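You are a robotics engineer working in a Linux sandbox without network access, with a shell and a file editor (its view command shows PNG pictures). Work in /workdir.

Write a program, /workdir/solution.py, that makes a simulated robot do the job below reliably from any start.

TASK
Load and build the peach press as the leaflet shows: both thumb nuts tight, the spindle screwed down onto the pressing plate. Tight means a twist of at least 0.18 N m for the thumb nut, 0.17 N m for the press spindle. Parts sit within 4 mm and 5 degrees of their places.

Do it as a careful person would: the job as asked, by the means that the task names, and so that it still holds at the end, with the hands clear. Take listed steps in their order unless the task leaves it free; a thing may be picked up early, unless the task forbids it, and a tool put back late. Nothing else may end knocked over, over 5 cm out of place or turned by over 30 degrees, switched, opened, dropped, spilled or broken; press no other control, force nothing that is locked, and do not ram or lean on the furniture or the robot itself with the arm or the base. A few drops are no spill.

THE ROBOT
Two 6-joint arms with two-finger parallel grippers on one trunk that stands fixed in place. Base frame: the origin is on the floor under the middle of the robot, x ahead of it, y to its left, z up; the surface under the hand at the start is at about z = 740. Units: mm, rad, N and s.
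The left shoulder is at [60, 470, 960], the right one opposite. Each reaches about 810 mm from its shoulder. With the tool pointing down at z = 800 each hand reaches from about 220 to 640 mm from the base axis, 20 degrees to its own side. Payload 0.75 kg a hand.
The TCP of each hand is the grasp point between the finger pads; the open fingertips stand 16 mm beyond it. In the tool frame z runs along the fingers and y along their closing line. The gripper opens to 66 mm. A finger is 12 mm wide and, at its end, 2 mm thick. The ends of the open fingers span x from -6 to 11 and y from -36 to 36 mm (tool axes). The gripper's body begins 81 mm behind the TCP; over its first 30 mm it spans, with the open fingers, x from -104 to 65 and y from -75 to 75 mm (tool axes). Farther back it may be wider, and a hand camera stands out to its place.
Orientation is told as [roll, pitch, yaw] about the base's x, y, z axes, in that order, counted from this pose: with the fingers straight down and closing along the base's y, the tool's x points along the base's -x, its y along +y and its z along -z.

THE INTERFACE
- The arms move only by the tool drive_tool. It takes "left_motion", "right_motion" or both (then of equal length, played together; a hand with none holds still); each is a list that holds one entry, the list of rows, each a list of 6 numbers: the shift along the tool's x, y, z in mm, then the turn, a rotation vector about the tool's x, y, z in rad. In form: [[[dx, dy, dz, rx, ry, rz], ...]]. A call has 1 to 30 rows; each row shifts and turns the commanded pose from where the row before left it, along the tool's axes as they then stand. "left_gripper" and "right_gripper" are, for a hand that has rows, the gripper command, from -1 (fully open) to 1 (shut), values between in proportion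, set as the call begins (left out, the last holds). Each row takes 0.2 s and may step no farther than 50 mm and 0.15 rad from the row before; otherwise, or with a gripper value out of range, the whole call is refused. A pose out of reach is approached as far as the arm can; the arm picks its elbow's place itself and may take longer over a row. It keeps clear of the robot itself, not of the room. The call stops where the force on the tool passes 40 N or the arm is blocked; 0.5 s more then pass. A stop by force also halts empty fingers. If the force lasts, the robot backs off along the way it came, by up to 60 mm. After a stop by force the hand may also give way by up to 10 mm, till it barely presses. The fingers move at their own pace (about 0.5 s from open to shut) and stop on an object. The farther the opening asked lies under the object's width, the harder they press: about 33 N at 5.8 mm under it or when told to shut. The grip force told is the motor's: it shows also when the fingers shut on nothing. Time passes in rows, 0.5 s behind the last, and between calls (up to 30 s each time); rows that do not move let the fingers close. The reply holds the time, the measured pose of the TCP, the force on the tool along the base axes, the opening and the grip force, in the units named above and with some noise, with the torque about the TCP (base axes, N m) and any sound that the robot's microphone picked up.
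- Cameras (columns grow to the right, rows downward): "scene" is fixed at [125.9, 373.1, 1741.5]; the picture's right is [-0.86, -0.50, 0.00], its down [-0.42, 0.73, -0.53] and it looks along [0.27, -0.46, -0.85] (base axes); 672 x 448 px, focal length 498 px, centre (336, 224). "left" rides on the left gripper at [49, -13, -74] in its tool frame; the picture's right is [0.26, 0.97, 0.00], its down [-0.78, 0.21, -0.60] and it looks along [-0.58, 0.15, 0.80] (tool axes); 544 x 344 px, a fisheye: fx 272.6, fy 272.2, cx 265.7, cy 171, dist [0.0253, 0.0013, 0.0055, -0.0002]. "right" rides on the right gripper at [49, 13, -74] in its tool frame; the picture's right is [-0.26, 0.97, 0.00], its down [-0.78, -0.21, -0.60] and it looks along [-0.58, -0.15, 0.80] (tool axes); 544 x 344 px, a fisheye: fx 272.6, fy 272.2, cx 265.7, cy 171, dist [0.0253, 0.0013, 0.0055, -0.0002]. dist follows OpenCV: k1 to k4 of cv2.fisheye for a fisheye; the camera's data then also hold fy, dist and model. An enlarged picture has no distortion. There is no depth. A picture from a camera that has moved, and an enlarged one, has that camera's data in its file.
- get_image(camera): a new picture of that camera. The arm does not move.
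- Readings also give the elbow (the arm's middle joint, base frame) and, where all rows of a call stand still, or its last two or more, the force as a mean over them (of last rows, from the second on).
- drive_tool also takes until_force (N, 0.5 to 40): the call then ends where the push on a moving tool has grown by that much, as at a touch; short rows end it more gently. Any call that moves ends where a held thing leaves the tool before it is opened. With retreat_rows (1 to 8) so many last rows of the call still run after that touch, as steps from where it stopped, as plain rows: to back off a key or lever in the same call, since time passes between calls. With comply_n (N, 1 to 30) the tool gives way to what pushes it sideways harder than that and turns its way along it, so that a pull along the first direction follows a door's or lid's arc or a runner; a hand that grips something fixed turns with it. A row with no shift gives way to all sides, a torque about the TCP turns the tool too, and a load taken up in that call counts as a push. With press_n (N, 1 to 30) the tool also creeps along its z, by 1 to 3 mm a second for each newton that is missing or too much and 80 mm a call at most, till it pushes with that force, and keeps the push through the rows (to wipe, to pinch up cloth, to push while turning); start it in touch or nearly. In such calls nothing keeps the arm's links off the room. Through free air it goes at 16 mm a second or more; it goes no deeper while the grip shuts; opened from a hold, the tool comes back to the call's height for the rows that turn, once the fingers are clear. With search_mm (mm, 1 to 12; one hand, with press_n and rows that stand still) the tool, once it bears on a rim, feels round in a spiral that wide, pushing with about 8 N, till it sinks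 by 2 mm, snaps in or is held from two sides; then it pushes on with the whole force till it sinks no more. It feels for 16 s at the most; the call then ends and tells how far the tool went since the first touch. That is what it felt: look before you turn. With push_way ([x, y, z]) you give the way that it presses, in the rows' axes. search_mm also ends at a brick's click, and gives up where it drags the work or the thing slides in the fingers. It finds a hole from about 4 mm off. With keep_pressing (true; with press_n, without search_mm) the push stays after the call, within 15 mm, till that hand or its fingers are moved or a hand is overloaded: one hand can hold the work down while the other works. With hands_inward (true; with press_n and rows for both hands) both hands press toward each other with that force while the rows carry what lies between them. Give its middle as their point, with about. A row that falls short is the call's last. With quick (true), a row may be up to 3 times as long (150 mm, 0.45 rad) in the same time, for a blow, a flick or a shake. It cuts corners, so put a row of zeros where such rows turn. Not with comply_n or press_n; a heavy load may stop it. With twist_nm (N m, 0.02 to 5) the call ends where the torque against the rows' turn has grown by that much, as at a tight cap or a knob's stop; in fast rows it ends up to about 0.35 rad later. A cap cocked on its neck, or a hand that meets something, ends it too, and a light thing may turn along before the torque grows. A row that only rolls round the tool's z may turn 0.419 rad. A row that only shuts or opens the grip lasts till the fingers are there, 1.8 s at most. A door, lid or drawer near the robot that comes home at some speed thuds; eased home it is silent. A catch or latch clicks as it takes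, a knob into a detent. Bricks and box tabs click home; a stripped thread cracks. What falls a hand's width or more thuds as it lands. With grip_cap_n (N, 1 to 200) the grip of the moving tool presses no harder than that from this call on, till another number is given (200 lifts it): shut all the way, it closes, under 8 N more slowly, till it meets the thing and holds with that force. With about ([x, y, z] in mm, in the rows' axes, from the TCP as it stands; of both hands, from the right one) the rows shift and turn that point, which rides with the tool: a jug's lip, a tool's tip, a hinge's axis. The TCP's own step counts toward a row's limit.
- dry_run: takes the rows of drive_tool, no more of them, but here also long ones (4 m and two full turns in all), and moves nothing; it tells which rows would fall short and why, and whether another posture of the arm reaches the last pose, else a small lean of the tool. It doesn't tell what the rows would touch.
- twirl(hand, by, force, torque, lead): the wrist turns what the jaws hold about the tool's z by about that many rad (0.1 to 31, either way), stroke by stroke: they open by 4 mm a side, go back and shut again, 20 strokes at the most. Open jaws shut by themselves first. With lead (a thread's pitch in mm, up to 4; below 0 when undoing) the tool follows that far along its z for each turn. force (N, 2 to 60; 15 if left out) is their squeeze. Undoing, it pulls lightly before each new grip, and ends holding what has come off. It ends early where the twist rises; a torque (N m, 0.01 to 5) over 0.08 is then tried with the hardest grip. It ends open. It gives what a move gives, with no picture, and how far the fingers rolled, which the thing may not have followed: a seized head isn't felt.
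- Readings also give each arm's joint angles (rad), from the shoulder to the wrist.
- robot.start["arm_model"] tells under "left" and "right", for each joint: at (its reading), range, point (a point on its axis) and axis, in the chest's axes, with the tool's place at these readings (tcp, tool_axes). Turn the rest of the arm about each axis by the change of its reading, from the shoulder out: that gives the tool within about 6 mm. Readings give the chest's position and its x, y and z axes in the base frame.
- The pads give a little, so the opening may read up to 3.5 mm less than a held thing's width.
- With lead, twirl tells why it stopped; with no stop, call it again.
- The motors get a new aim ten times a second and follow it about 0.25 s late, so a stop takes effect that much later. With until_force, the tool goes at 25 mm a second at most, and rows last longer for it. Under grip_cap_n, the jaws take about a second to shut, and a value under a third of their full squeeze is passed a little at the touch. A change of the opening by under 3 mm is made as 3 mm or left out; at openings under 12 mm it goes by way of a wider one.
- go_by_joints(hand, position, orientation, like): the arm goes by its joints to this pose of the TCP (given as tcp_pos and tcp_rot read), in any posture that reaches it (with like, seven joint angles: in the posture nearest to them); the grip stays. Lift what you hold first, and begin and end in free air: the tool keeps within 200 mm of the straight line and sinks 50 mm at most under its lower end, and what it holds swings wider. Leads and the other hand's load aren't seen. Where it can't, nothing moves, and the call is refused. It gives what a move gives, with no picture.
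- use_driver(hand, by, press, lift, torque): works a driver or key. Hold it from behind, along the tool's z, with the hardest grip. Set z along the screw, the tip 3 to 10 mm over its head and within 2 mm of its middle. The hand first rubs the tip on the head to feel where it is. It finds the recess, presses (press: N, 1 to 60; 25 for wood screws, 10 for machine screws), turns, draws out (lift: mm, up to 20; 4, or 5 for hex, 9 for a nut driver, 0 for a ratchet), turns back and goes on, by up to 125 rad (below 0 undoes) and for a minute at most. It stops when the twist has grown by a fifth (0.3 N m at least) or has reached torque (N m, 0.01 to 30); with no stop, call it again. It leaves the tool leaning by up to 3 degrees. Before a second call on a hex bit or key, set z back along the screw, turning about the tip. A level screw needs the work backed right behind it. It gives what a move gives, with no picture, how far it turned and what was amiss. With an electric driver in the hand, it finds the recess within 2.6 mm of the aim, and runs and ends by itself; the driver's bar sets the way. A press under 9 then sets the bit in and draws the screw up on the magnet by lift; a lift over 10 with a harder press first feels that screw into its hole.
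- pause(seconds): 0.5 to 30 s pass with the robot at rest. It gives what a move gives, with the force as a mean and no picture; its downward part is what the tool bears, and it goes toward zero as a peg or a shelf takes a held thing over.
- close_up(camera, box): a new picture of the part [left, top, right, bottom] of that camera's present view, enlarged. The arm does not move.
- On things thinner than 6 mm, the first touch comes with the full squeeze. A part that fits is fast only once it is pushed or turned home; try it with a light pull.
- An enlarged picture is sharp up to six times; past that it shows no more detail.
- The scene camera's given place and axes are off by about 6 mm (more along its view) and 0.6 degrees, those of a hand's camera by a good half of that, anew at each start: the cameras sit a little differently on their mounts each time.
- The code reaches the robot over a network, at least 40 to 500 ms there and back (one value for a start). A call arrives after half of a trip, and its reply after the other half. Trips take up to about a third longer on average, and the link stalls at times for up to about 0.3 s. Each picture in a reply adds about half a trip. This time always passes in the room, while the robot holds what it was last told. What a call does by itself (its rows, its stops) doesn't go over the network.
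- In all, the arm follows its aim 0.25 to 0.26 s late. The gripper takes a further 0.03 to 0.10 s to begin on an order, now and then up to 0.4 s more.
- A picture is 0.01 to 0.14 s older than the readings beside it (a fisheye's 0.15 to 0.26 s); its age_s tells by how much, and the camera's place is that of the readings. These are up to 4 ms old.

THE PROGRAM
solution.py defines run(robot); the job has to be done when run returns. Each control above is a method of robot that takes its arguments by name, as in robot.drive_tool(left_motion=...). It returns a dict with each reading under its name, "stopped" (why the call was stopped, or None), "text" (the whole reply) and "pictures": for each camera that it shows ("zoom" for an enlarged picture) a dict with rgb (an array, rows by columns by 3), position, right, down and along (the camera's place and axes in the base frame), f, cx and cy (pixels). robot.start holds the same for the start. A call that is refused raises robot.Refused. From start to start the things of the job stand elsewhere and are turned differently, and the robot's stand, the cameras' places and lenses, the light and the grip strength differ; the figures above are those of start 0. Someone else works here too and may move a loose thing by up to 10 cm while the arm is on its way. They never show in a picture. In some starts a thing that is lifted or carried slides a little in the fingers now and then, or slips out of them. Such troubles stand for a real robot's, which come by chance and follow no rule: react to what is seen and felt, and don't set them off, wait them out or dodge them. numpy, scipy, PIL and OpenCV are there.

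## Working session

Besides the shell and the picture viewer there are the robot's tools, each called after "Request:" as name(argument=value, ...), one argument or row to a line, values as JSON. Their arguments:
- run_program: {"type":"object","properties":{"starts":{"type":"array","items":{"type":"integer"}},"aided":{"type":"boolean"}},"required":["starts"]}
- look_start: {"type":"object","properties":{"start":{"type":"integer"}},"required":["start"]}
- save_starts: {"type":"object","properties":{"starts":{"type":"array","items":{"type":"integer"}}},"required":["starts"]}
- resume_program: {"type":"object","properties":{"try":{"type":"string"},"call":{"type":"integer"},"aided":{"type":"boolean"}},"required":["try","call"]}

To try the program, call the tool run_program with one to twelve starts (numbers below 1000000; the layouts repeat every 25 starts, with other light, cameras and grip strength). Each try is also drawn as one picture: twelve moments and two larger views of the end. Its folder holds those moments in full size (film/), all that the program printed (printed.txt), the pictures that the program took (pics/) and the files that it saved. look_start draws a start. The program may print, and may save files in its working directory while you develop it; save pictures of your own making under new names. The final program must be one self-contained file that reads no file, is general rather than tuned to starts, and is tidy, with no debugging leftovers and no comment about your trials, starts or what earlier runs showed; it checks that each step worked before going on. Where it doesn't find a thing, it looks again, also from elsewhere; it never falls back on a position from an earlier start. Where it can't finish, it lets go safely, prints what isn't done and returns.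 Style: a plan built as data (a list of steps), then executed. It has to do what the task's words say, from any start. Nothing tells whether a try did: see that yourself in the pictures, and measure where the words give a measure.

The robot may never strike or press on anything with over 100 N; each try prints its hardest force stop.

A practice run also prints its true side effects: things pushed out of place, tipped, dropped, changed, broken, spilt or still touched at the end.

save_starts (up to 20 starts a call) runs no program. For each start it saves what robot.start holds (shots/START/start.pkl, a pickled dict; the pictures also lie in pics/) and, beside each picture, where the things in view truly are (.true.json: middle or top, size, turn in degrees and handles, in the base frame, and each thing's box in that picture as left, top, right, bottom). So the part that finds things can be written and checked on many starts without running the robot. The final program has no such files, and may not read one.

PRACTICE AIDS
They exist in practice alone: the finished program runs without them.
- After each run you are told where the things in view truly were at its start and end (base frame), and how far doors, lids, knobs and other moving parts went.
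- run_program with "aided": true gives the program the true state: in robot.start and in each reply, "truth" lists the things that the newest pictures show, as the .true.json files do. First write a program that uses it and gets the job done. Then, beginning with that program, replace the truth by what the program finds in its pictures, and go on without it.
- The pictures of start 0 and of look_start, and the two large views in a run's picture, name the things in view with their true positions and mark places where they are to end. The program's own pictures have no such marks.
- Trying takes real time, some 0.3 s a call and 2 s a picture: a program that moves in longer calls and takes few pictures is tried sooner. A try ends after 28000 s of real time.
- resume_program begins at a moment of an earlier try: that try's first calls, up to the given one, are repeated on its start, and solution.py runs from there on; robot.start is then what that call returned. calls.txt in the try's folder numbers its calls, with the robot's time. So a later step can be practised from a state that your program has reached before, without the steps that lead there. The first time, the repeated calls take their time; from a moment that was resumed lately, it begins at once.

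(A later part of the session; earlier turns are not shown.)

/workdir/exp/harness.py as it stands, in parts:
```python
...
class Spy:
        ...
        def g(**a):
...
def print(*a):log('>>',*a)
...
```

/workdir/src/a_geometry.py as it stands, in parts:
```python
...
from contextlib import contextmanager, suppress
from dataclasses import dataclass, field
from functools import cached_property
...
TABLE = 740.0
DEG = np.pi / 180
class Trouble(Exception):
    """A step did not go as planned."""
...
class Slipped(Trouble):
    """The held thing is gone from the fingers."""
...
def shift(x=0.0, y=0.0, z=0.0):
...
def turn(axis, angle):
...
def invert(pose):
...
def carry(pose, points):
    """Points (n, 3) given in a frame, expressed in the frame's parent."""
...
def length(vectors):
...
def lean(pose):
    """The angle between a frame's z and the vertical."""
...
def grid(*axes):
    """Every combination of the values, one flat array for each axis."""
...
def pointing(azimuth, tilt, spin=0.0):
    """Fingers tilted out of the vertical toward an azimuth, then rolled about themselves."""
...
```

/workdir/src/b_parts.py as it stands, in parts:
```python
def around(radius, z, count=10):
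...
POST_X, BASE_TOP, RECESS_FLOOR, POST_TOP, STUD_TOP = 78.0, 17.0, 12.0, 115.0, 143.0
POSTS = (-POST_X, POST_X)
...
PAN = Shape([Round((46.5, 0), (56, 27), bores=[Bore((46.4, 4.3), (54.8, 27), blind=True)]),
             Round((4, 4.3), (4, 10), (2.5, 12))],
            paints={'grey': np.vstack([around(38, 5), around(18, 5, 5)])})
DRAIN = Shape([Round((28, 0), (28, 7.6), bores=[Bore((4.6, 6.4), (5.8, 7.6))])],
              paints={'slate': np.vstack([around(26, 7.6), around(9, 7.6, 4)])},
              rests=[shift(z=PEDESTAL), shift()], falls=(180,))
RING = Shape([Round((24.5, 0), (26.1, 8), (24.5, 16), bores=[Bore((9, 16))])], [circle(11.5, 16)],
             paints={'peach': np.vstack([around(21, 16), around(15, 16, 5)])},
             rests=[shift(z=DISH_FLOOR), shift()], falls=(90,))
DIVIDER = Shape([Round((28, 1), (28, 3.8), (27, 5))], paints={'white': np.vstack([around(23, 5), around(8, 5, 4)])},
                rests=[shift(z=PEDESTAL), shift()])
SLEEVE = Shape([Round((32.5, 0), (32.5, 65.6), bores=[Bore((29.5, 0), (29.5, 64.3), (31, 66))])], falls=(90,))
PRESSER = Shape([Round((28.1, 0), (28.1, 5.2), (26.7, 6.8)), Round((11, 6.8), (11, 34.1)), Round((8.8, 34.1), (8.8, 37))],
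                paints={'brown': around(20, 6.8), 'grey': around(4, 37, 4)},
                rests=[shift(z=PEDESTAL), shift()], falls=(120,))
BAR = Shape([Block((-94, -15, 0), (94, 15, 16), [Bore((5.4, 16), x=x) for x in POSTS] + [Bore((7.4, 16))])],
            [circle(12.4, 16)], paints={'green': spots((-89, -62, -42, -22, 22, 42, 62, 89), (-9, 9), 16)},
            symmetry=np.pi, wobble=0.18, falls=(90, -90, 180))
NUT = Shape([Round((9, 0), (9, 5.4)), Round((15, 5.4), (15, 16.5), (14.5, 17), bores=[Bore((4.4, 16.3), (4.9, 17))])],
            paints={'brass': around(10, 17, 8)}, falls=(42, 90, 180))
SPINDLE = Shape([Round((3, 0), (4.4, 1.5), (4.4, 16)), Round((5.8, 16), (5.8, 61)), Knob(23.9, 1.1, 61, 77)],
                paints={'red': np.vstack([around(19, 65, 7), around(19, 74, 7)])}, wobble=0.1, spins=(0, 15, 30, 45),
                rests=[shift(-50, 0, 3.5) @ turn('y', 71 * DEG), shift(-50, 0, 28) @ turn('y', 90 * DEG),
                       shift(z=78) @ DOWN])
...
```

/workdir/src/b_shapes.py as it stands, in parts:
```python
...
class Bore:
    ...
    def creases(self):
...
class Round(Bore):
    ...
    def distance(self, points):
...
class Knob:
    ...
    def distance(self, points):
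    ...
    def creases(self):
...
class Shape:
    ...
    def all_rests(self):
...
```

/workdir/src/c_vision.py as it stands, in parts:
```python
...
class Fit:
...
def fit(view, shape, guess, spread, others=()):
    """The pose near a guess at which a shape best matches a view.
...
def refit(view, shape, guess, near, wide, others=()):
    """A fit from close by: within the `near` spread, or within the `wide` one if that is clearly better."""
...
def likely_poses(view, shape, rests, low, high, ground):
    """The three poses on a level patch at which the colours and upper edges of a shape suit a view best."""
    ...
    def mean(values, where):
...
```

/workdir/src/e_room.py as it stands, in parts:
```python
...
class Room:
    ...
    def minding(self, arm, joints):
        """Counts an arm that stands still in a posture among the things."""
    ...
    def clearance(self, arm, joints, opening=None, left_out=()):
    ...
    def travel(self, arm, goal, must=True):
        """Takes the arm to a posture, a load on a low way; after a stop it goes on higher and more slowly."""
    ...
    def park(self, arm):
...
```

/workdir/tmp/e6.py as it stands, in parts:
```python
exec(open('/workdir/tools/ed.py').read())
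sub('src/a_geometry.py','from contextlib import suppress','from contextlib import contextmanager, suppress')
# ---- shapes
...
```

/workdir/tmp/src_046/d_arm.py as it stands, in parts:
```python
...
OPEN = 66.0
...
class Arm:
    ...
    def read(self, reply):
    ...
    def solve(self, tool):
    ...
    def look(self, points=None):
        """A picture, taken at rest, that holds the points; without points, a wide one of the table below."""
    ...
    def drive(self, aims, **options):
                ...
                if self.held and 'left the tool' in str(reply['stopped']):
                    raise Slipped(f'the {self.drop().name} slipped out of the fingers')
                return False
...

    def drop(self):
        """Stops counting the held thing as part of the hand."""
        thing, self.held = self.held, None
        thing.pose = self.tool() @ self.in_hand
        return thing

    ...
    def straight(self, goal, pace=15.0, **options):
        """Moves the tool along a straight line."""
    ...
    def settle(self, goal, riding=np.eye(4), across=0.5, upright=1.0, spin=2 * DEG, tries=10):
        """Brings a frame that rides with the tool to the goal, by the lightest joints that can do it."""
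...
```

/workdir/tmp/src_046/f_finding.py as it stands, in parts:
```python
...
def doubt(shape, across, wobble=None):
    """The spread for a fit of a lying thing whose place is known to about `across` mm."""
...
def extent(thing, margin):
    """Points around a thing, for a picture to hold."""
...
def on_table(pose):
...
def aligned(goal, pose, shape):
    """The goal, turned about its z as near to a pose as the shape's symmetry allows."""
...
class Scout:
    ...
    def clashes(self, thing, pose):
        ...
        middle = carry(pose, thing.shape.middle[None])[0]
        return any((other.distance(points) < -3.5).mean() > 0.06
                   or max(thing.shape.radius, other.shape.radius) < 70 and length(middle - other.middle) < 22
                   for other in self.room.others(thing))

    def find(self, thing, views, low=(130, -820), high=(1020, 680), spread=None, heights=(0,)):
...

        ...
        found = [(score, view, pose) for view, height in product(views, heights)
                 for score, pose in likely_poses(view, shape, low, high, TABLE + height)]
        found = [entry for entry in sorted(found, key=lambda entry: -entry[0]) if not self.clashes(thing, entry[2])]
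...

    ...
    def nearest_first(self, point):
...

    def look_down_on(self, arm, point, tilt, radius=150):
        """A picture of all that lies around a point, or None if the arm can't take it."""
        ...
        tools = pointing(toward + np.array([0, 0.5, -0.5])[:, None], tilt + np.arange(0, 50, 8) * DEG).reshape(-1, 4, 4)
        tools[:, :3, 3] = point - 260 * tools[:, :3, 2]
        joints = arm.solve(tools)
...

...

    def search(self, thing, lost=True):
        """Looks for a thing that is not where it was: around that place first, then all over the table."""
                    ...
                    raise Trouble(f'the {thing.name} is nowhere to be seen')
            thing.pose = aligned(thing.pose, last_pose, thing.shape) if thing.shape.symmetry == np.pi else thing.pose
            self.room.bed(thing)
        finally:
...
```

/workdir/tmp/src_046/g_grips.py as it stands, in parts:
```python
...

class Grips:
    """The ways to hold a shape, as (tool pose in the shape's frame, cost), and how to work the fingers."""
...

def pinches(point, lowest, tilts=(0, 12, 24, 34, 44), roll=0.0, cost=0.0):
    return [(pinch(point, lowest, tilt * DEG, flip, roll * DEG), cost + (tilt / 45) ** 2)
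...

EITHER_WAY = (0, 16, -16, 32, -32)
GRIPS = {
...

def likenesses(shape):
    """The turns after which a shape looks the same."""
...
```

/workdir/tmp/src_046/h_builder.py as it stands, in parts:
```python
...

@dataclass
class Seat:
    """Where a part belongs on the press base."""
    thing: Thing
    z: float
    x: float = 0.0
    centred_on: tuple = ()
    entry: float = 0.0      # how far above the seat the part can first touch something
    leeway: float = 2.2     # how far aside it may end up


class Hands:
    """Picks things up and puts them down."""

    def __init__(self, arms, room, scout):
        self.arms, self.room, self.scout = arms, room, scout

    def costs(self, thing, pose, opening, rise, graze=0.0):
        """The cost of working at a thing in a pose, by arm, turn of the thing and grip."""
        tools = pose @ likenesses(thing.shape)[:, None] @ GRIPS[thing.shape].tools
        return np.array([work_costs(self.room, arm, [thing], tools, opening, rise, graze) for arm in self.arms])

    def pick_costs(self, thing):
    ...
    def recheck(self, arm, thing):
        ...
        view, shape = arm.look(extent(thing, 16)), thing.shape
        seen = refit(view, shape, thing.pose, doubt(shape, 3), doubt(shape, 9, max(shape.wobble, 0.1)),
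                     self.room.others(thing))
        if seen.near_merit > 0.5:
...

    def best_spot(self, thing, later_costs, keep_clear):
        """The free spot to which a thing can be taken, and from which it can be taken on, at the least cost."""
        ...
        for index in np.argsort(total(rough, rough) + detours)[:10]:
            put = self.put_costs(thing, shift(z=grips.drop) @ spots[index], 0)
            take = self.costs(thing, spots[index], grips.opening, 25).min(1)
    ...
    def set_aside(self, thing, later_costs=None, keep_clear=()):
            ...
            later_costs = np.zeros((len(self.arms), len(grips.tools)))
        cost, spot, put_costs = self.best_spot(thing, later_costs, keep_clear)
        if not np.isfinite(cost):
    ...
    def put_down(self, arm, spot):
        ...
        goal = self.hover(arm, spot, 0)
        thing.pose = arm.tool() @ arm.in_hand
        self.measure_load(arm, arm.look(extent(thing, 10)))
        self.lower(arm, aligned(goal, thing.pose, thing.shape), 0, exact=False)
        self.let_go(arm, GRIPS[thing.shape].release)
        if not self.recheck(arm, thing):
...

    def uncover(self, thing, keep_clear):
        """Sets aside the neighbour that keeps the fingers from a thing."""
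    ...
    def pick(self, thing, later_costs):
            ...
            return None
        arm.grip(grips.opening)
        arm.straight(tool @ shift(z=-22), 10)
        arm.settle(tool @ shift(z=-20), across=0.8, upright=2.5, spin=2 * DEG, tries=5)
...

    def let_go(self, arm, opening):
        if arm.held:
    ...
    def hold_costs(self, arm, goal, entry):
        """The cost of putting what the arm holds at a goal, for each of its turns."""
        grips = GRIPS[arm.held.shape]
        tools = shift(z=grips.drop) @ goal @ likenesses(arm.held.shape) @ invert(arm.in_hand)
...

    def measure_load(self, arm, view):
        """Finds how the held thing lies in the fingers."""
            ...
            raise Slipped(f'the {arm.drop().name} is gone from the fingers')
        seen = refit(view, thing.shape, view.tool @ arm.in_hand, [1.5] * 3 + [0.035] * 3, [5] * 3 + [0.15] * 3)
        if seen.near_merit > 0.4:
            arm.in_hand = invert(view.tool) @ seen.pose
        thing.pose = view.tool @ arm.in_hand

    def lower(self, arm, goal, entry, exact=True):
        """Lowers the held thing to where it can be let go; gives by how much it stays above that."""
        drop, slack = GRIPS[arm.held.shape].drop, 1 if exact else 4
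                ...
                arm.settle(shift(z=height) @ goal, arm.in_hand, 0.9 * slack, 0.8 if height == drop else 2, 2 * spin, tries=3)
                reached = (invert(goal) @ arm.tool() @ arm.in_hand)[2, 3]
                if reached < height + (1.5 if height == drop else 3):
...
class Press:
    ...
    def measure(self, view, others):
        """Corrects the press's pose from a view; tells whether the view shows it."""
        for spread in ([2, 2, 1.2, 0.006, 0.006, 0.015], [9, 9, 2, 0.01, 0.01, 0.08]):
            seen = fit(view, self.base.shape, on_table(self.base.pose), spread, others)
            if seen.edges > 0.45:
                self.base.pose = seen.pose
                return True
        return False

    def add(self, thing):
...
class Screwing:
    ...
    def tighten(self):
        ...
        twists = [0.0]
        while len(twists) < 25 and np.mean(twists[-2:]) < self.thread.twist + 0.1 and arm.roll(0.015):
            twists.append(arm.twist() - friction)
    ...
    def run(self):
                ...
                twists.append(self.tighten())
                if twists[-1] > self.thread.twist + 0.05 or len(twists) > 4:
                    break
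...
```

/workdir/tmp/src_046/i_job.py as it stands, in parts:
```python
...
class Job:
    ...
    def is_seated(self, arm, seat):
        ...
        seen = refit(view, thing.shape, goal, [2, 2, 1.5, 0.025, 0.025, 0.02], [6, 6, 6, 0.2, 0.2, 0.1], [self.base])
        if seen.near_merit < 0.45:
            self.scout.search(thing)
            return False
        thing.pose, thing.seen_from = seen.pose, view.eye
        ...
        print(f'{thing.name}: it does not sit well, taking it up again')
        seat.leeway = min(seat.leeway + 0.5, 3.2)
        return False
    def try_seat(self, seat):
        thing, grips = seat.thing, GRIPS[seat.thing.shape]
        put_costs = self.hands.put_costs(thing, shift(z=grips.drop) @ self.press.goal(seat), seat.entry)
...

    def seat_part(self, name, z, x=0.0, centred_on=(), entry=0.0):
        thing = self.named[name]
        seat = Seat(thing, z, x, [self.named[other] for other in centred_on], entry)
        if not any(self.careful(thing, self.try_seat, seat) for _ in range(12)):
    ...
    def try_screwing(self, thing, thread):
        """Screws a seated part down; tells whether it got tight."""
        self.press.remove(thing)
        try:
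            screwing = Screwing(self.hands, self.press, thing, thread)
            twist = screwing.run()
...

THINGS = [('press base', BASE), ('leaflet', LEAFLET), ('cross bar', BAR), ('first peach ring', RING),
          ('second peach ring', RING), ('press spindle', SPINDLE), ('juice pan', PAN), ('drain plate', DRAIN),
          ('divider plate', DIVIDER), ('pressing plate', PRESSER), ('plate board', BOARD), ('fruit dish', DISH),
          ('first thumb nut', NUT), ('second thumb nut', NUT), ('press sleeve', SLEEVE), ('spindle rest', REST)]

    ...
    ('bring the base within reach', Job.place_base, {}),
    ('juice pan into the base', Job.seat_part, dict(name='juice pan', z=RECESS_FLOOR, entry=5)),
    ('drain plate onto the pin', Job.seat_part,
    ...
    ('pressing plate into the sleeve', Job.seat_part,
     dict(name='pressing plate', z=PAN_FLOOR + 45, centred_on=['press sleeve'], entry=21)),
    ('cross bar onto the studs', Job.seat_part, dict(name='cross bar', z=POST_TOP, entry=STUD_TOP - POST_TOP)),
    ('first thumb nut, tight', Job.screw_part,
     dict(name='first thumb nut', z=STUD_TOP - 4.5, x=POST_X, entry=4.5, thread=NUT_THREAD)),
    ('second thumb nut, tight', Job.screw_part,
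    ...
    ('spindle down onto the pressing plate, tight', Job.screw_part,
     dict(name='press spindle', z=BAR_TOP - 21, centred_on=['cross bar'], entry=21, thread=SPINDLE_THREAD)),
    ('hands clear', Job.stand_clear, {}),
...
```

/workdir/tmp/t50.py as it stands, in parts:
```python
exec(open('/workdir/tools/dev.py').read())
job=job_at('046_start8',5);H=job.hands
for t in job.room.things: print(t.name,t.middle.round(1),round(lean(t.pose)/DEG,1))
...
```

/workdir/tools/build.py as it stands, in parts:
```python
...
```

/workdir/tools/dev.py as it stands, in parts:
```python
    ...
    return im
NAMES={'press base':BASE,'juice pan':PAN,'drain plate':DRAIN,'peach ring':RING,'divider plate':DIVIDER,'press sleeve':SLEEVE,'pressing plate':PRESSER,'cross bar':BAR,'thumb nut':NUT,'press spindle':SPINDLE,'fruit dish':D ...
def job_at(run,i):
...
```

```bash
cd /workdir && cat > tmp/e7.py <<'E'
exec(open('/workdir/tools/ed.py').read())
f='src/f_finding.py'
sub(f,'''        return any((other.distance(points) < -3.5).mean() > 0.06
                   or max(thing.shape.radius, other.shape.radius) < 70 and length(middle - other.middle) < 22
                   for other in self.room.others(thing))
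''','''        twins = [carry(self.base.pose @ solid.pose, thing.shape.middle[None])[0]
                 for solid in self.base.shape.solids if getattr(solid, 'shape', None) is thing.shape]
        return (any(length(middle - twin) < 14 for twin in twins)
                or any((other.distance(points) < -3.5).mean() > 0.06
                       or max(thing.shape.radius, other.shape.radius) < 70 and length(middle - other.middle) < 22
                       for other in self.room.others(thing)))
''')
sub(f,"likely_poses(view, shape, low, high, TABLE + height)]","likely_poses(view, shape, thing.rests, low, high, TABLE + height)]")
sub(f,'''    def search(self, thing, lost=True):''','''    def examine(self, thing, arm):
        """Tells from a close picture which way up a fallen thing lies."""
        shape, others, middle = thing.shape, self.room.others(thing), thing.middle
        view = self.look_down_on(arm, middle, 0, shape.radius + 25, 130 + shape.radius)
        ground = max(carry(thing.pose, shape.creases[:, 0])[:, 2].min() - 3, TABLE)
        guesses = [pose for rest in thing.rests if view and lean(rest) + (rest[2, 3] == 0) > 0
                   for _, pose in likely_poses(view, shape, [rest], middle[:2] - 30, middle[:2] + 30, ground)[:2]]
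        fits = [fit(view, shape, guess, [3, 3, 4, 0.12, 0.12, 0.12], others) for guess in guesses]
        if fits:
            best = max(fits, key=lambda seen: seen.near_merit + 0.03 * np.cos(lean(seen.pose)))
            if best.near_merit > 0.5:
                thing.pose, thing.seen_from = best.pose, view.eye

    def search(self, thing, lost=True):''')
sub(f,"def look_down_on(self, arm, point, tilt, radius=150):","def look_down_on(self, arm, point, tilt, radius=150, far=260):")
sub(f,"point - 260 * tools","point - far * tools")
sub(f,'''            thing.pose = aligned(thing.pose, last_pose, thing.shape) if thing.shape.symmetry == np.pi else thing.pose
''','''            if thing.fallen:
                self.examine(thing, self.nearest_first(thing.middle)[0])
            elif thing.shape.symmetry == np.pi:
                thing.pose = aligned(thing.pose, last_pose, thing.shape)
''')
f='src/g_grips.py'
cut(f,'class Grips:','def pinches','''@dataclass
class Grips:
    """The ways to hold a shape, as (tool pose in the shape's frame, cost), and how to work the fingers."""
    ways: list
    width: float
    opening: float
    release: float
    squeeze: float = 200.0
    drop: float = 0.8       # from how high the thing is let go
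    overhang: float = 0.0   # how much higher on the bare table, for the fingertips to stay off it
    odd_ways: tuple = ()    # for a thing that has fallen over

    @cached_property
    def tools(self):
        return np.array([tool for tool, _ in self.ways])

    @cached_property
    def costs(self):
        return np.array([cost for _, cost in self.ways])


''')
cut(f,'EITHER_WAY =','def likenesses','''def odd_pinches(point, depth, tilts):
    """Grips from the side or the foot of a thing, with the fingertips `depth` mm beyond a point."""
    return [(shift(*point) @ pointing(0, tilt * DEG, flip) @ shift(-2, 0, depth - 16), 4 - tilt / 180)
            for tilt in tilts for flip in (0, np.pi)]


EITHER_WAY = (0, 16, -16, 32, -32)
GRIPS = {
    PAN: Grips(pinches((0, 51.3, 19), 11, (*EITHER_WAY, 42, -42), roll=-20), width=2, opening=26, release=15),
    DRAIN: Grips(pinches((0, 0, 4), -2) + pinches((0, 0, 5), 1.2, (0, 12, 24), cost=3), 56, OPEN, 64, drop=3,
                 odd_ways=odd_pinches((0, 0, 3.8), 2.6, [180]) + odd_pinches((0, 0, 3), 2, [166, 154])),
    RING: Grips(pinches((0, 0, 9), 2.5), width=52, opening=64, release=62, squeeze=3.5,
                odd_ways=odd_pinches((0, 0, 8), 7, [52, 64, 76, 90])),
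    DIVIDER: Grips(pinches((0, 0, 2.5), -3.5) + pinches((0, 0, 3), 1, (0, 12), cost=3), 56, OPEN, OPEN, overhang=4),
    SLEEVE: Grips(pinches((0, 31, 60), 51, EITHER_WAY), width=3, opening=20, release=13,
                  odd_ways=odd_pinches((0, 31, 59), 5, [44, -44, 54, -54]) + odd_pinches((0, 31, 7), 5, [130, 230])),
    PRESSER: Grips(pinches((0, 0, 28), 20), width=22, opening=40, release=32,
                   odd_ways=odd_pinches((0, 0, 26), 6, [58, 70, 82])),
    BAR: Grips([way for x in (0, 25, -25, 50, -50) for roll in (0, 14, -14)
                for way in pinches((x, 0, 9), 6 if roll else 3, (0, 15, 30, 42), roll, (x / 25) ** 2 + 2 * abs(roll) / 14)],
               width=30, opening=44, release=42,
               odd_ways=[way for x in (25, -25) for way in odd_pinches((x, 0, 8), 4, [140, 160, 180])]),
    NUT: Grips(pinches((0, 0, 11), 3), width=30, opening=46, release=40,
               odd_ways=odd_pinches((0, 0, 11.2), 8, [55, 72, 90, 108]) + odd_pinches((0, 0, 11), 3, [140, 160, 180])),
    SPINDLE: Grips([(shift(z=69) @ pointing(0, tilt * DEG, flip) @ shift(-2 * (tilt > 0), 0, -back), (tilt + 12 * back) / 100)
                    for back in (4, 10) for tilt in (0, 30, 45, 60, 75, 90, 105, 120) for flip in (0, np.pi)], 48, 60, 58,
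                   odd_ways=odd_pinches((0, 0, 68), 4, [135, 150])),
}
FALLEN_GRIPS = {shape: replace(grips, ways=[*grips.ways, *grips.odd_ways]) for shape, grips in GRIPS.items()}
HOLES = {BAR: spots((0, *POSTS), [0], 16), NUT: spots([0], [0], 17)}


def grips_of(thing):
    return (FALLEN_GRIPS if thing.fallen else GRIPS)[thing.shape]


''')
sub('src/a_geometry.py','import dataclass, field','import dataclass, field, replace')
f='src/h_builder.py'
sub(f,'GRIPS[thing.shape]','grips_of(thing)',0);sub(f,'GRIPS[arm.held.shape]','grips_of(arm.held)',0)
sub('src/i_job.py','GRIPS[seat.thing.shape]','grips_of(seat.thing)')
sub(f,'''        seen = refit(view, shape, thing.pose, doubt(shape, 3), doubt(shape, 9, max(shape.wobble, 0.1)),
                     self.room.others(thing))''','''        seen = refit(view, shape, thing.pose, doubt(shape, 3, max(shape.wobble, 0.04 * thing.fallen)),
                     doubt(shape, 9, max(shape.wobble, 0.1)), self.room.others(thing))''')
sub(f,'''    def best_spot(self, thing, later_costs, keep_clear):''','''    def best_spot(self, thing, first_costs, later_costs, keep_clear):''')
sub(f,'''        grips, first_costs = grips_of(thing), self.pick_costs(thing).min(1)
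        spots = self.free_spots(thing, keep_clear)
''','''        grips, spots = grips_of(thing), self.free_spots(thing, keep_clear)
''')
sub(f,"shift(z=grips.drop) @ spots[index], 0)","shift(z=grips.drop + grips.overhang) @ spots[index], 0)")
cut(f,"        cost, spot, put_costs = self.best_spot(thing, later_costs","    def uncover(",'''        first_costs = self.pick_costs(thing).min(1)
        if not np.isfinite(first_costs).any():
            return self.uncover(thing, keep_clear)
        cost, spot, put_costs = self.best_spot(thing, first_costs, later_costs, keep_clear)
        arm = self.pick(thing, put_costs if np.isfinite(cost) else np.zeros_like(first_costs))
        if arm is None:
            return False
        if not np.isfinite(cost):
            self.measure_load(arm)
            first_costs = np.array([grips.costs + (np.inf if other is arm else 0) for other in self.arms])
            _, spot, put_costs = self.best_spot(thing, first_costs, later_costs, keep_clear)
            arm = self.hand_over(arm, put_costs)
        self.put_down(arm, spot)
        return True

    def meeting(self, giver, taker, later_costs):
        """The giver's posture and the taker's grip for passing the held thing in the air between the arms."""
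        thing, grips = giver.held, grips_of(giver.held)
        x, y, z, *angles = grid([380, 460], [-100, 0, 100], [950, 1030], np.arange(0, 360, 30) * DEG,
                                np.array([45, 65, 85]) * DEG, np.arange(0, 360, 45) * DEG)
        tools = shift(x, y, z) @ pointing(*angles)
        costs = reach_costs(giver, tools, 0) + (z - 950) / 200
        tools, costs = tools[costs < 2], costs[costs < 2]
        costs += 20 * (self.room.clearance(giver, giver.solve(tools)) < 25)
        best = (np.inf, None, None)
        for grip, later in zip(grips.tools, later_costs + grips.costs):
            for turned in likenesses(thing.shape) if later < best[0] else ():
                totals = later + costs + strain(taker.solve(tools @ giver.in_hand @ turned @ grip))
                tool = tools[totals.argmin()]
                if totals.min() < best[0]:
                    taking = tool @ giver.in_hand @ turned @ grip
                    with self.room.minding(giver, giver.solve(tool)):
                        gap = min(self.room.clearance(taker, work_postures(taker, taking, 0), opening, [thing]).min()
                                  for opening in (grips.width, grips.opening))
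                    total = totals.min() + reach_costs(taker, taking, 0) + (15 / gap if gap > 2 else np.inf)
                    best = min(best, (total, giver.solve(tool), turned @ grip), key=lambda way: way[0])
        if best[1] is None:
            raise Trouble(f'the {thing.name} cannot be passed to the other hand')
        return best[1:]

    def hand_over(self, giver, later_costs):
        """Passes the held thing to the other hand, which takes it by a grip that suits what comes later."""
        thing, side = giver.held, 1 - self.arms.index(giver)
        taker = self.arms[side]
        posture, grip = self.meeting(giver, taker, later_costs[side])
        self.room.travel(giver, posture)
        self.measure_load(giver)
        with self.room.minding(giver, giver.joints):
            self.room.travel(taker, taker.solve(thing.pose @ grip @ shift(z=-STAND_OFF)))
            taker.grip(OPEN)
            seen = fit(taker.look(extent(thing, 16)), thing.shape, thing.pose, [2.5] * 3 + [0.03] * 3,
                       self.room.things[-1:])
            thing.pose = aligned(seen.pose, thing.pose, thing.shape) if seen.near_merit > 0.45 else thing.pose
            if not self.grasp(taker, thing, thing.pose @ grip):
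                self.room.park(taker)
                raise Trouble(f'the {taker.side} hand got no hold of the {thing.name}')
        self.let_go(giver, grips_of(thing).release)
        with self.room.minding(taker, taker.joints):
            self.room.park(giver)
        self.measure_load(taker)
        return taker

    def put_down(self, arm, spot):
        thing, grips = arm.held, grips_of(arm.held)
        goal = self.hover(arm, shift(z=grips.overhang) @ spot, 0)
        self.measure_load(arm)
        self.lower(arm, aligned(goal, thing.pose, thing.shape), 0, exact=False)
        self.let_go(arm, grips.release)
        thing.pose = shift(z=-grips.drop - grips.overhang) @ thing.pose
        if not self.recheck(arm, thing):
            thing.fallen = True
            self.scout.search(thing)

    def free(self, arm):
        """Lays what an arm holds on the nearest spot that will do or back where it lay, and opens the hand."""
        if arm.held:
            thing, lifted = arm.held, shift(z=grips_of(arm.held).overhang)
            thing.pose = arm.tool() @ arm.in_hand
            spots = [*self.free_spots(thing, ())[:200:2], self.taken_from]
            costs = [self.hold_costs(arm, lifted @ spot, 0).min() + 10 * (spot is self.taken_from) for spot in spots]
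            self.put_down(arm, spots[np.argmin(costs)])
        arm.grip(OPEN)

''')
sub(f,'''        self.arms, self.room, self.scout = arms, room, scout

    def costs(''','''        self.arms, self.room, self.scout = arms, room, scout
        self.taken_from = None

    def costs(''')
cut(f,'''        arm.grip(grips.opening)
        arm.straight(tool @ shift(z=-22), 10)''','    def let_go(','''        if not self.grasp(arm, thing, tool):
            return None
        self.taken_from = thing.pose
        arm.straight(shift(z=25) @ arm.tool(), 8)
        return arm

    def grasp(self, arm, thing, tool):
        """Moves in from where the hand stands off and shuts the fingers; tells whether they hold the thing."""
        grips = grips_of(thing)
        arm.grip(grips.opening)
        arm.straight(tool @ shift(z=-22), 10)
        arm.settle(tool @ shift(z=-20), across=0.8, upright=2.5, tries=5)
        arm.settle(tool @ shift(z=-9), across=1.0, upright=2.0, tries=4)
        arm.settle(tool, across=0.7, upright=0.7, tries=6)
        if length(arm.tool()[:3, 3] - tool[:3, 3]) < 2.5:
            arm.grip(0, grips.squeeze)
            if -5 < arm.opening - grips.width < 4:
                arm.held, arm.in_hand = thing, invert(arm.tool()) @ thing.pose
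                return True
        print(f'{thing.name}: no hold, trying again')
        self.let_go(arm, grips.opening)
        return False

''')
cut(f,'''    def measure_load(self, arm, view):''','''        seen = refit(view, thing.shape, view.tool @ arm.in_hand''','''    def measure_load(self, arm, also=np.zeros((0, 3))):
        """Finds how the held thing lies in the fingers; gives the view, which holds the points `also` as well."""
        thing = arm.held
        thing.pose = arm.tool() @ arm.in_hand
        view = arm.look(np.vstack([extent(thing, 9), also]))
        if arm.opening < grips_of(thing).width - 8:
            raise Slipped(f'the {arm.drop(fallen=True).name} is gone from the fingers')
''')
sub(f,'''        thing.pose = view.tool @ arm.in_hand

''','''        thing.pose = view.tool @ arm.in_hand
        return view

''')
sub(f,"reached = (invert(goal) @ arm.tool() @ arm.in_hand)[2, 3]","reached = (arm.tool() @ arm.in_hand - goal)[2, 3]")
sub(f,'''        for spread in ([2, 2, 1.2, 0.006, 0.006, 0.015], [9, 9, 2, 0.01, 0.01, 0.08]):
            seen = fit(view, self.base.shape, on_table(self.base.pose), spread, others)
            if seen.edges > 0.45:
                self.base.pose = seen.pose
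                return True
        return False
''','''        places = []
        for spread in ([2, 2, 1.2, 0.006, 0.006, 0.015], [9, 9, 2, 0.01, 0.01, 0.08]):
            seen = fit(view, self.base.shape, on_table(self.base.pose), spread, others)
            confirmed = any(length(seen.pose[:3, 3] - place) < 2 for place in places)
            places.append(seen.pose[:3, 3])
            if seen.edges > (0.33 if confirmed else 0.45):
                self.base.pose = seen.pose
                return True
        return False
''')
sub(f,"self.thread.twist + 0.1 and arm.roll","self.thread.twist + 0.18 and arm.roll")
sub(f,"twists[-1] > self.thread.twist + 0.05 or","twists[-1] > self.thread.twist + 0.12 or")
sub(f,'''    entry: float = 0.0      # how far above the seat the part can first touch something
    leeway: float = 2.2     # how far aside it may end up''','''    entry: float = 0.0      # how far above the seat the part can first touch something
    leeway: float = 2.2     # how far aside it may seem to be; more where its place centres it''')
f='src/d_arm.py'
sub(f,"{self.drop().name} slipped","{self.drop(fallen=True).name} slipped")
sub(f,'''    def drop(self):''','''    def drop(self, fallen=False):''')
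sub(f,'''        thing.pose = self.tool() @ self.in_hand
        return thing''','''        thing.pose, thing.fallen = self.tool() @ self.in_hand, thing.fallen or fallen
        return thing''')
f='src/i_job.py'
sub(f,'''            thing.pose = arm.tool() @ arm.in_hand
            view = arm.look(np.vstack([extent(thing, 8), carry(goal, around(75, 0))]))
            self.hands.measure_load(arm, view)
''','''            view = self.hands.measure_load(arm, carry(goal, around(75, 0)))
''')
sub(f,'''        if seen.near_merit < 0.45:
            self.scout.search(thing)''','''        if seen.near_merit < 0.45:
            thing.fallen = True
            self.scout.search(thing)''')
sub(f,"seat.leeway = min(seat.leeway + 0.5, 3.2)","seat.leeway = max(seat.leeway, min(seat.leeway + 0.5, 3.2))")
sub(f,'''    def seat_part(self, name, z, x=0.0, centred_on=(), entry=0.0):
        thing = self.named[name]
        seat = Seat(thing, z, x, [self.named[other] for other in centred_on], entry)''','''    def seat_part(self, name, centred_on=(), **place):
        thing = self.named[name]
        seat = Seat(thing, centred_on=[self.named[other] for other in centred_on], **place)''')
sub(f,"z=RECESS_FLOOR, entry=5)","z=RECESS_FLOOR, entry=5, leeway=2.8)")
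sub(f,"centred_on=['press sleeve'], entry=21)","centred_on=['press sleeve'], entry=21, leeway=2.8)")
sub(f,"entry=STUD_TOP - POST_TOP)","entry=STUD_TOP - POST_TOP, leeway=3)")
sub(f,"entry=4.5, thread","entry=4.5, leeway=3, thread",0)
sub(f,"entry=21, thread=SPINDLE_THREAD)","entry=21, leeway=5,\n          thread=SPINDLE_THREAD)")
sub(f,'''                self.press.remove(thing)
                self.scout.search(thing)''','''                self.press.remove(thing)
                thing.fallen = True
                self.scout.search(thing)''')
E
python tmp/e7.py && tools/go.sh - - None - True && python - <<'E'
exec(open('/workdir/tools/dev.py').read())
job=job_at('046_start8',5);H=job.hands
t=job.named['divider plate'];g=GRIPS[t.shape]
seat=Seat(t,PAN_FLOOR+24,0,[job.named['drain plate']])
put=H.put_costs(t,shift(z=g.drop)@job.press.goal(seat),0)
print(H.best_spot(t,H.pick_costs(t).min(1),put,()))
E
```

```text
(np.float64(10.849181340206123), array([[   1.,    0.,    0.,  337.],
       [   0.,    1.,    0., -177.],
       [   0.,    0.,    1.,  740.],
       [   0.,    0.,    0.,    1.]]), array([[ inf,  inf,  inf,  inf,  inf,  inf,  inf, 2.39, 1.84,  inf,  inf,  inf,  inf,  inf],
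       [0.71, 0.71, 0.83, 0.75, 0.86, 0.87, 0.92, 0.99, 1.07,  inf, 0.62, 0.62, 0.71, 0.67]]))
```

```bash
cd /workdir && cat > tmp/t51.py <<'E'
exec(open('/workdir/tools/dev.py').read())
rng=np.random.default_rng(int(sys.argv[1]) if len(sys.argv)>1 else 0)
SEAT={d['name']:d for _,_,d in PLAN if 'name' in d}
for name in ['first thumb nut','drain plate','first peach ring','press sleeve','pressing plate','cross bar','press spindle']:
  i=[k for k,(_,_,d) in enumerate(PLAN) if d.get('name')==name][0]
  job=job_at('046_start3',i);H=job.hands;t=job.named[name];t.fallen=True
  d=dict(SEAT[name]);d.pop('name');d.pop('thread',None);co=[job.named[o] for o in d.pop('centred_on',())];seat=Seat(t,centred_on=co,**d);g=grips_of(t)
  put=H.put_costs(t,shift(z=g.drop)@job.press.goal(seat),seat.entry)
  rests=t.shape.all_rests[len(t.shape.rests):] or t.shape.rests[2:]
  for rest in rests:
    for k in range(2):
      T=time.time()
      while 1:
        t.pose=shift(rng.uniform(300,560),rng.uniform(-350,250),TABLE)@turn('z',rng.uniform(0,6.28))@rest
        if min(o.distance(carry(t.pose,t.shape.creases[:,0])).min() for o in job.room.others(t))>10:break
      pc=H.pick_costs(t);first=pc.min(1);out=f'{name} lean {lean(rest)/DEG:.0f} at {t.middle.round()} pick {first.min():.1f}'
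      if np.isfinite(first+put).any(): out+=' direct'
      elif np.isfinite(first).any():
        c,spot,pp=H.best_spot(t,first,put,())
        if np.isfinite(c): out+=f' via table {c:.1f}'
        else:
          side,tu,w=np.unravel_index(pc.argmin(),pc.shape);a=job.arms[side];a.held=t;a.in_hand=invert(likenesses(t.shape)[tu]@g.tools[w]);a.opening=g.width
          f2=np.array([g.costs+(np.inf if o is a else 0) for o in job.arms]);c,spot,pp=H.best_spot(t,f2,put,());T1=time.time()
          try:
            q,gr=H.meeting(a,job.arms[1-side],pp[1-side]);tk=a.tool(q)@a.in_hand@gr
            out+=f' hand over {a.side} way {w} {a.tool(q)[:3,3].round()} z {a.tool(q)[:3,2]} q {q} taker z {tk[:3,2]} q {job.arms[1-side].solve(tk)} ({time.time()-T1:.0f}s) spot {c:.1f}'
          except Trouble as e: out+=f' FAIL {e} {c}'
          a.held=None;a.opening=66
      print(out,f'{time.time()-T:.0f}s',flush=True)
E
python tmp/t51.py
```

```text
first thumb nut lean 42 at [304. 138. 752.] pick 0.9 direct 0s
first thumb nut lean 42 at [458.  88. 752.] pick 0.9 direct 0s
first thumb nut lean 90 at [346. 168. 755.] pick 2.2 direct 0s
first thumb nut lean 90 at [332.  52. 755.] pick 3.1 direct 0s
first thumb nut lean 180 at [555.  61. 748.] pick 4.2 hand over left way 21 [ 380. -100.  950.] z [ 0.86 -0.5  -0.09] q [-1.28  0.75  1.44  2.09  0.88  0.85] taker z [-0.71  0.65 -0.25] q [ 0.43  0.81  1.17  1.2   1.83 -0.58] (2s) spot 2.8 6s
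first thumb nut lean 180 at [ 479. -117.  748.] pick 4.4 hand over right way 23 [460. 100. 950.] z [-0.    0.91 -0.42] q [0.76 0.87 0.95 1.23 0.79 0.08] taker z [ 0.   -0.97  0.22] q [-0.38  0.76  1.75 -1.97  1.56 -0.55] (3s) spot 2.7 8s
drain plate lean 180 at [488. -35. 744.] pick 4.0 hand over right way 19 [ 460. -100.  950.] z [ 0.    1.   -0.09] q [0.39 0.59 1.73 1.82 1.24 0.77] taker z [-0.   -0.99 -0.16] q [-0.73  0.83  1.21 -1.74  0.88  0.52] (3s) spot 6.8 9s
drain plate lean 180 at [426. 184. 744.] pick 3.7 hand over left way 17 [460. 100. 950.] z [-0.   -1.   -0.09] q [-0.42  0.6   1.74 -1.76  1.24 -0.75] taker z [0.   1.   0.09] q [ 0.7   0.93  1.2   2.11  1.06 -0.75] (2s) spot 6.8 9s
first peach ring lean 90 at [322. 150. 766.] pick 4.1 hand over left way 17 [460. 100. 950.] z [-0.35 -0.61 -0.71] q [-0.5   0.69  1.09 -0.75  1.47 -1.36] taker z [ 0.35  0.61 -0.71] q [0.92 0.73 1.   0.17 0.65 1.36] (2s) spot 3.1 9s
first peach ring lean 90 at [362. 176. 766.] pick 4.0 via table 8.9 3s
press sleeve lean 90 at [352. 215. 772.] pick 1.2 direct 0s
press sleeve lean 90 at [414. 223. 772.] pick 1.2 direct 0s
pressing plate lean 120 at [408.  91. 758.] pick 4.6 FAIL the pressing plate cannot be passed to the other hand 2.3967386634829886 8s
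pressing plate lean 120 at [339. 234. 758.] pick 4.3 FAIL the pressing plate cannot be passed to the other hand 2.681004398736084 7s
cross bar lean 90 at [514. -62. 755.] pick inf 0s
cross bar lean 90 at [311.  89. 755.] pick inf 0s
cross bar lean 90 at [307.  82. 755.] pick inf 0s
cross bar lean 90 at [317. 155. 755.] pick inf 0s
cross bar lean 180 at [511. -14. 748.] pick 4.4 hand over left way 128 [ 460. -100.  950.] z [-0.   -1.   -0.09] q [-0.76  0.91  1.1  -1.82  0.88 -0.24] taker z [-0.24  0.92  0.32] q [ 0.33  0.82  1.59  1.89  1.78 -0.11] (1s) spot 3.5 3s
cross bar lean 180 at [ 514. -101.  748.] pick 4.3 hand over right way 125 [460. 100. 950.] z [-0.    0.91 -0.42] q [0.76 0.87 0.95 1.23 0.79 0.86] taker z [ 0.18 -0.95  0.24] q [-0.42  0.62  1.99 -2.17  1.52  0.33] (1s) spot 3.5 4s
press spindle lean 180 at [427. 236. 780.] pick 3.9 hand over left way 34 [460. 100. 950.] z [-0.5  -0.86 -0.09] q [-0.39  0.88  1.16 -1.39  1.68  1.31] taker z [ 0.55  0.46 -0.69] q [ 1.02  0.75  0.98 -0.37  0.69 -0.6 ] (2s) spot 4.9 10s
press spindle lean 180 at [529. -44. 780.] pick 4.0 hand over right way 35 [ 460. -100.  950.] z [-0.5   0.86 -0.09] q [0.37 0.88 1.15 1.46 1.68 0.29] taker z [ 0.12 -0.71 -0.69] q [-0.86  0.8   0.88 -0.51  0.83 -0.3 ] (3s) spot 4.2 11s
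```

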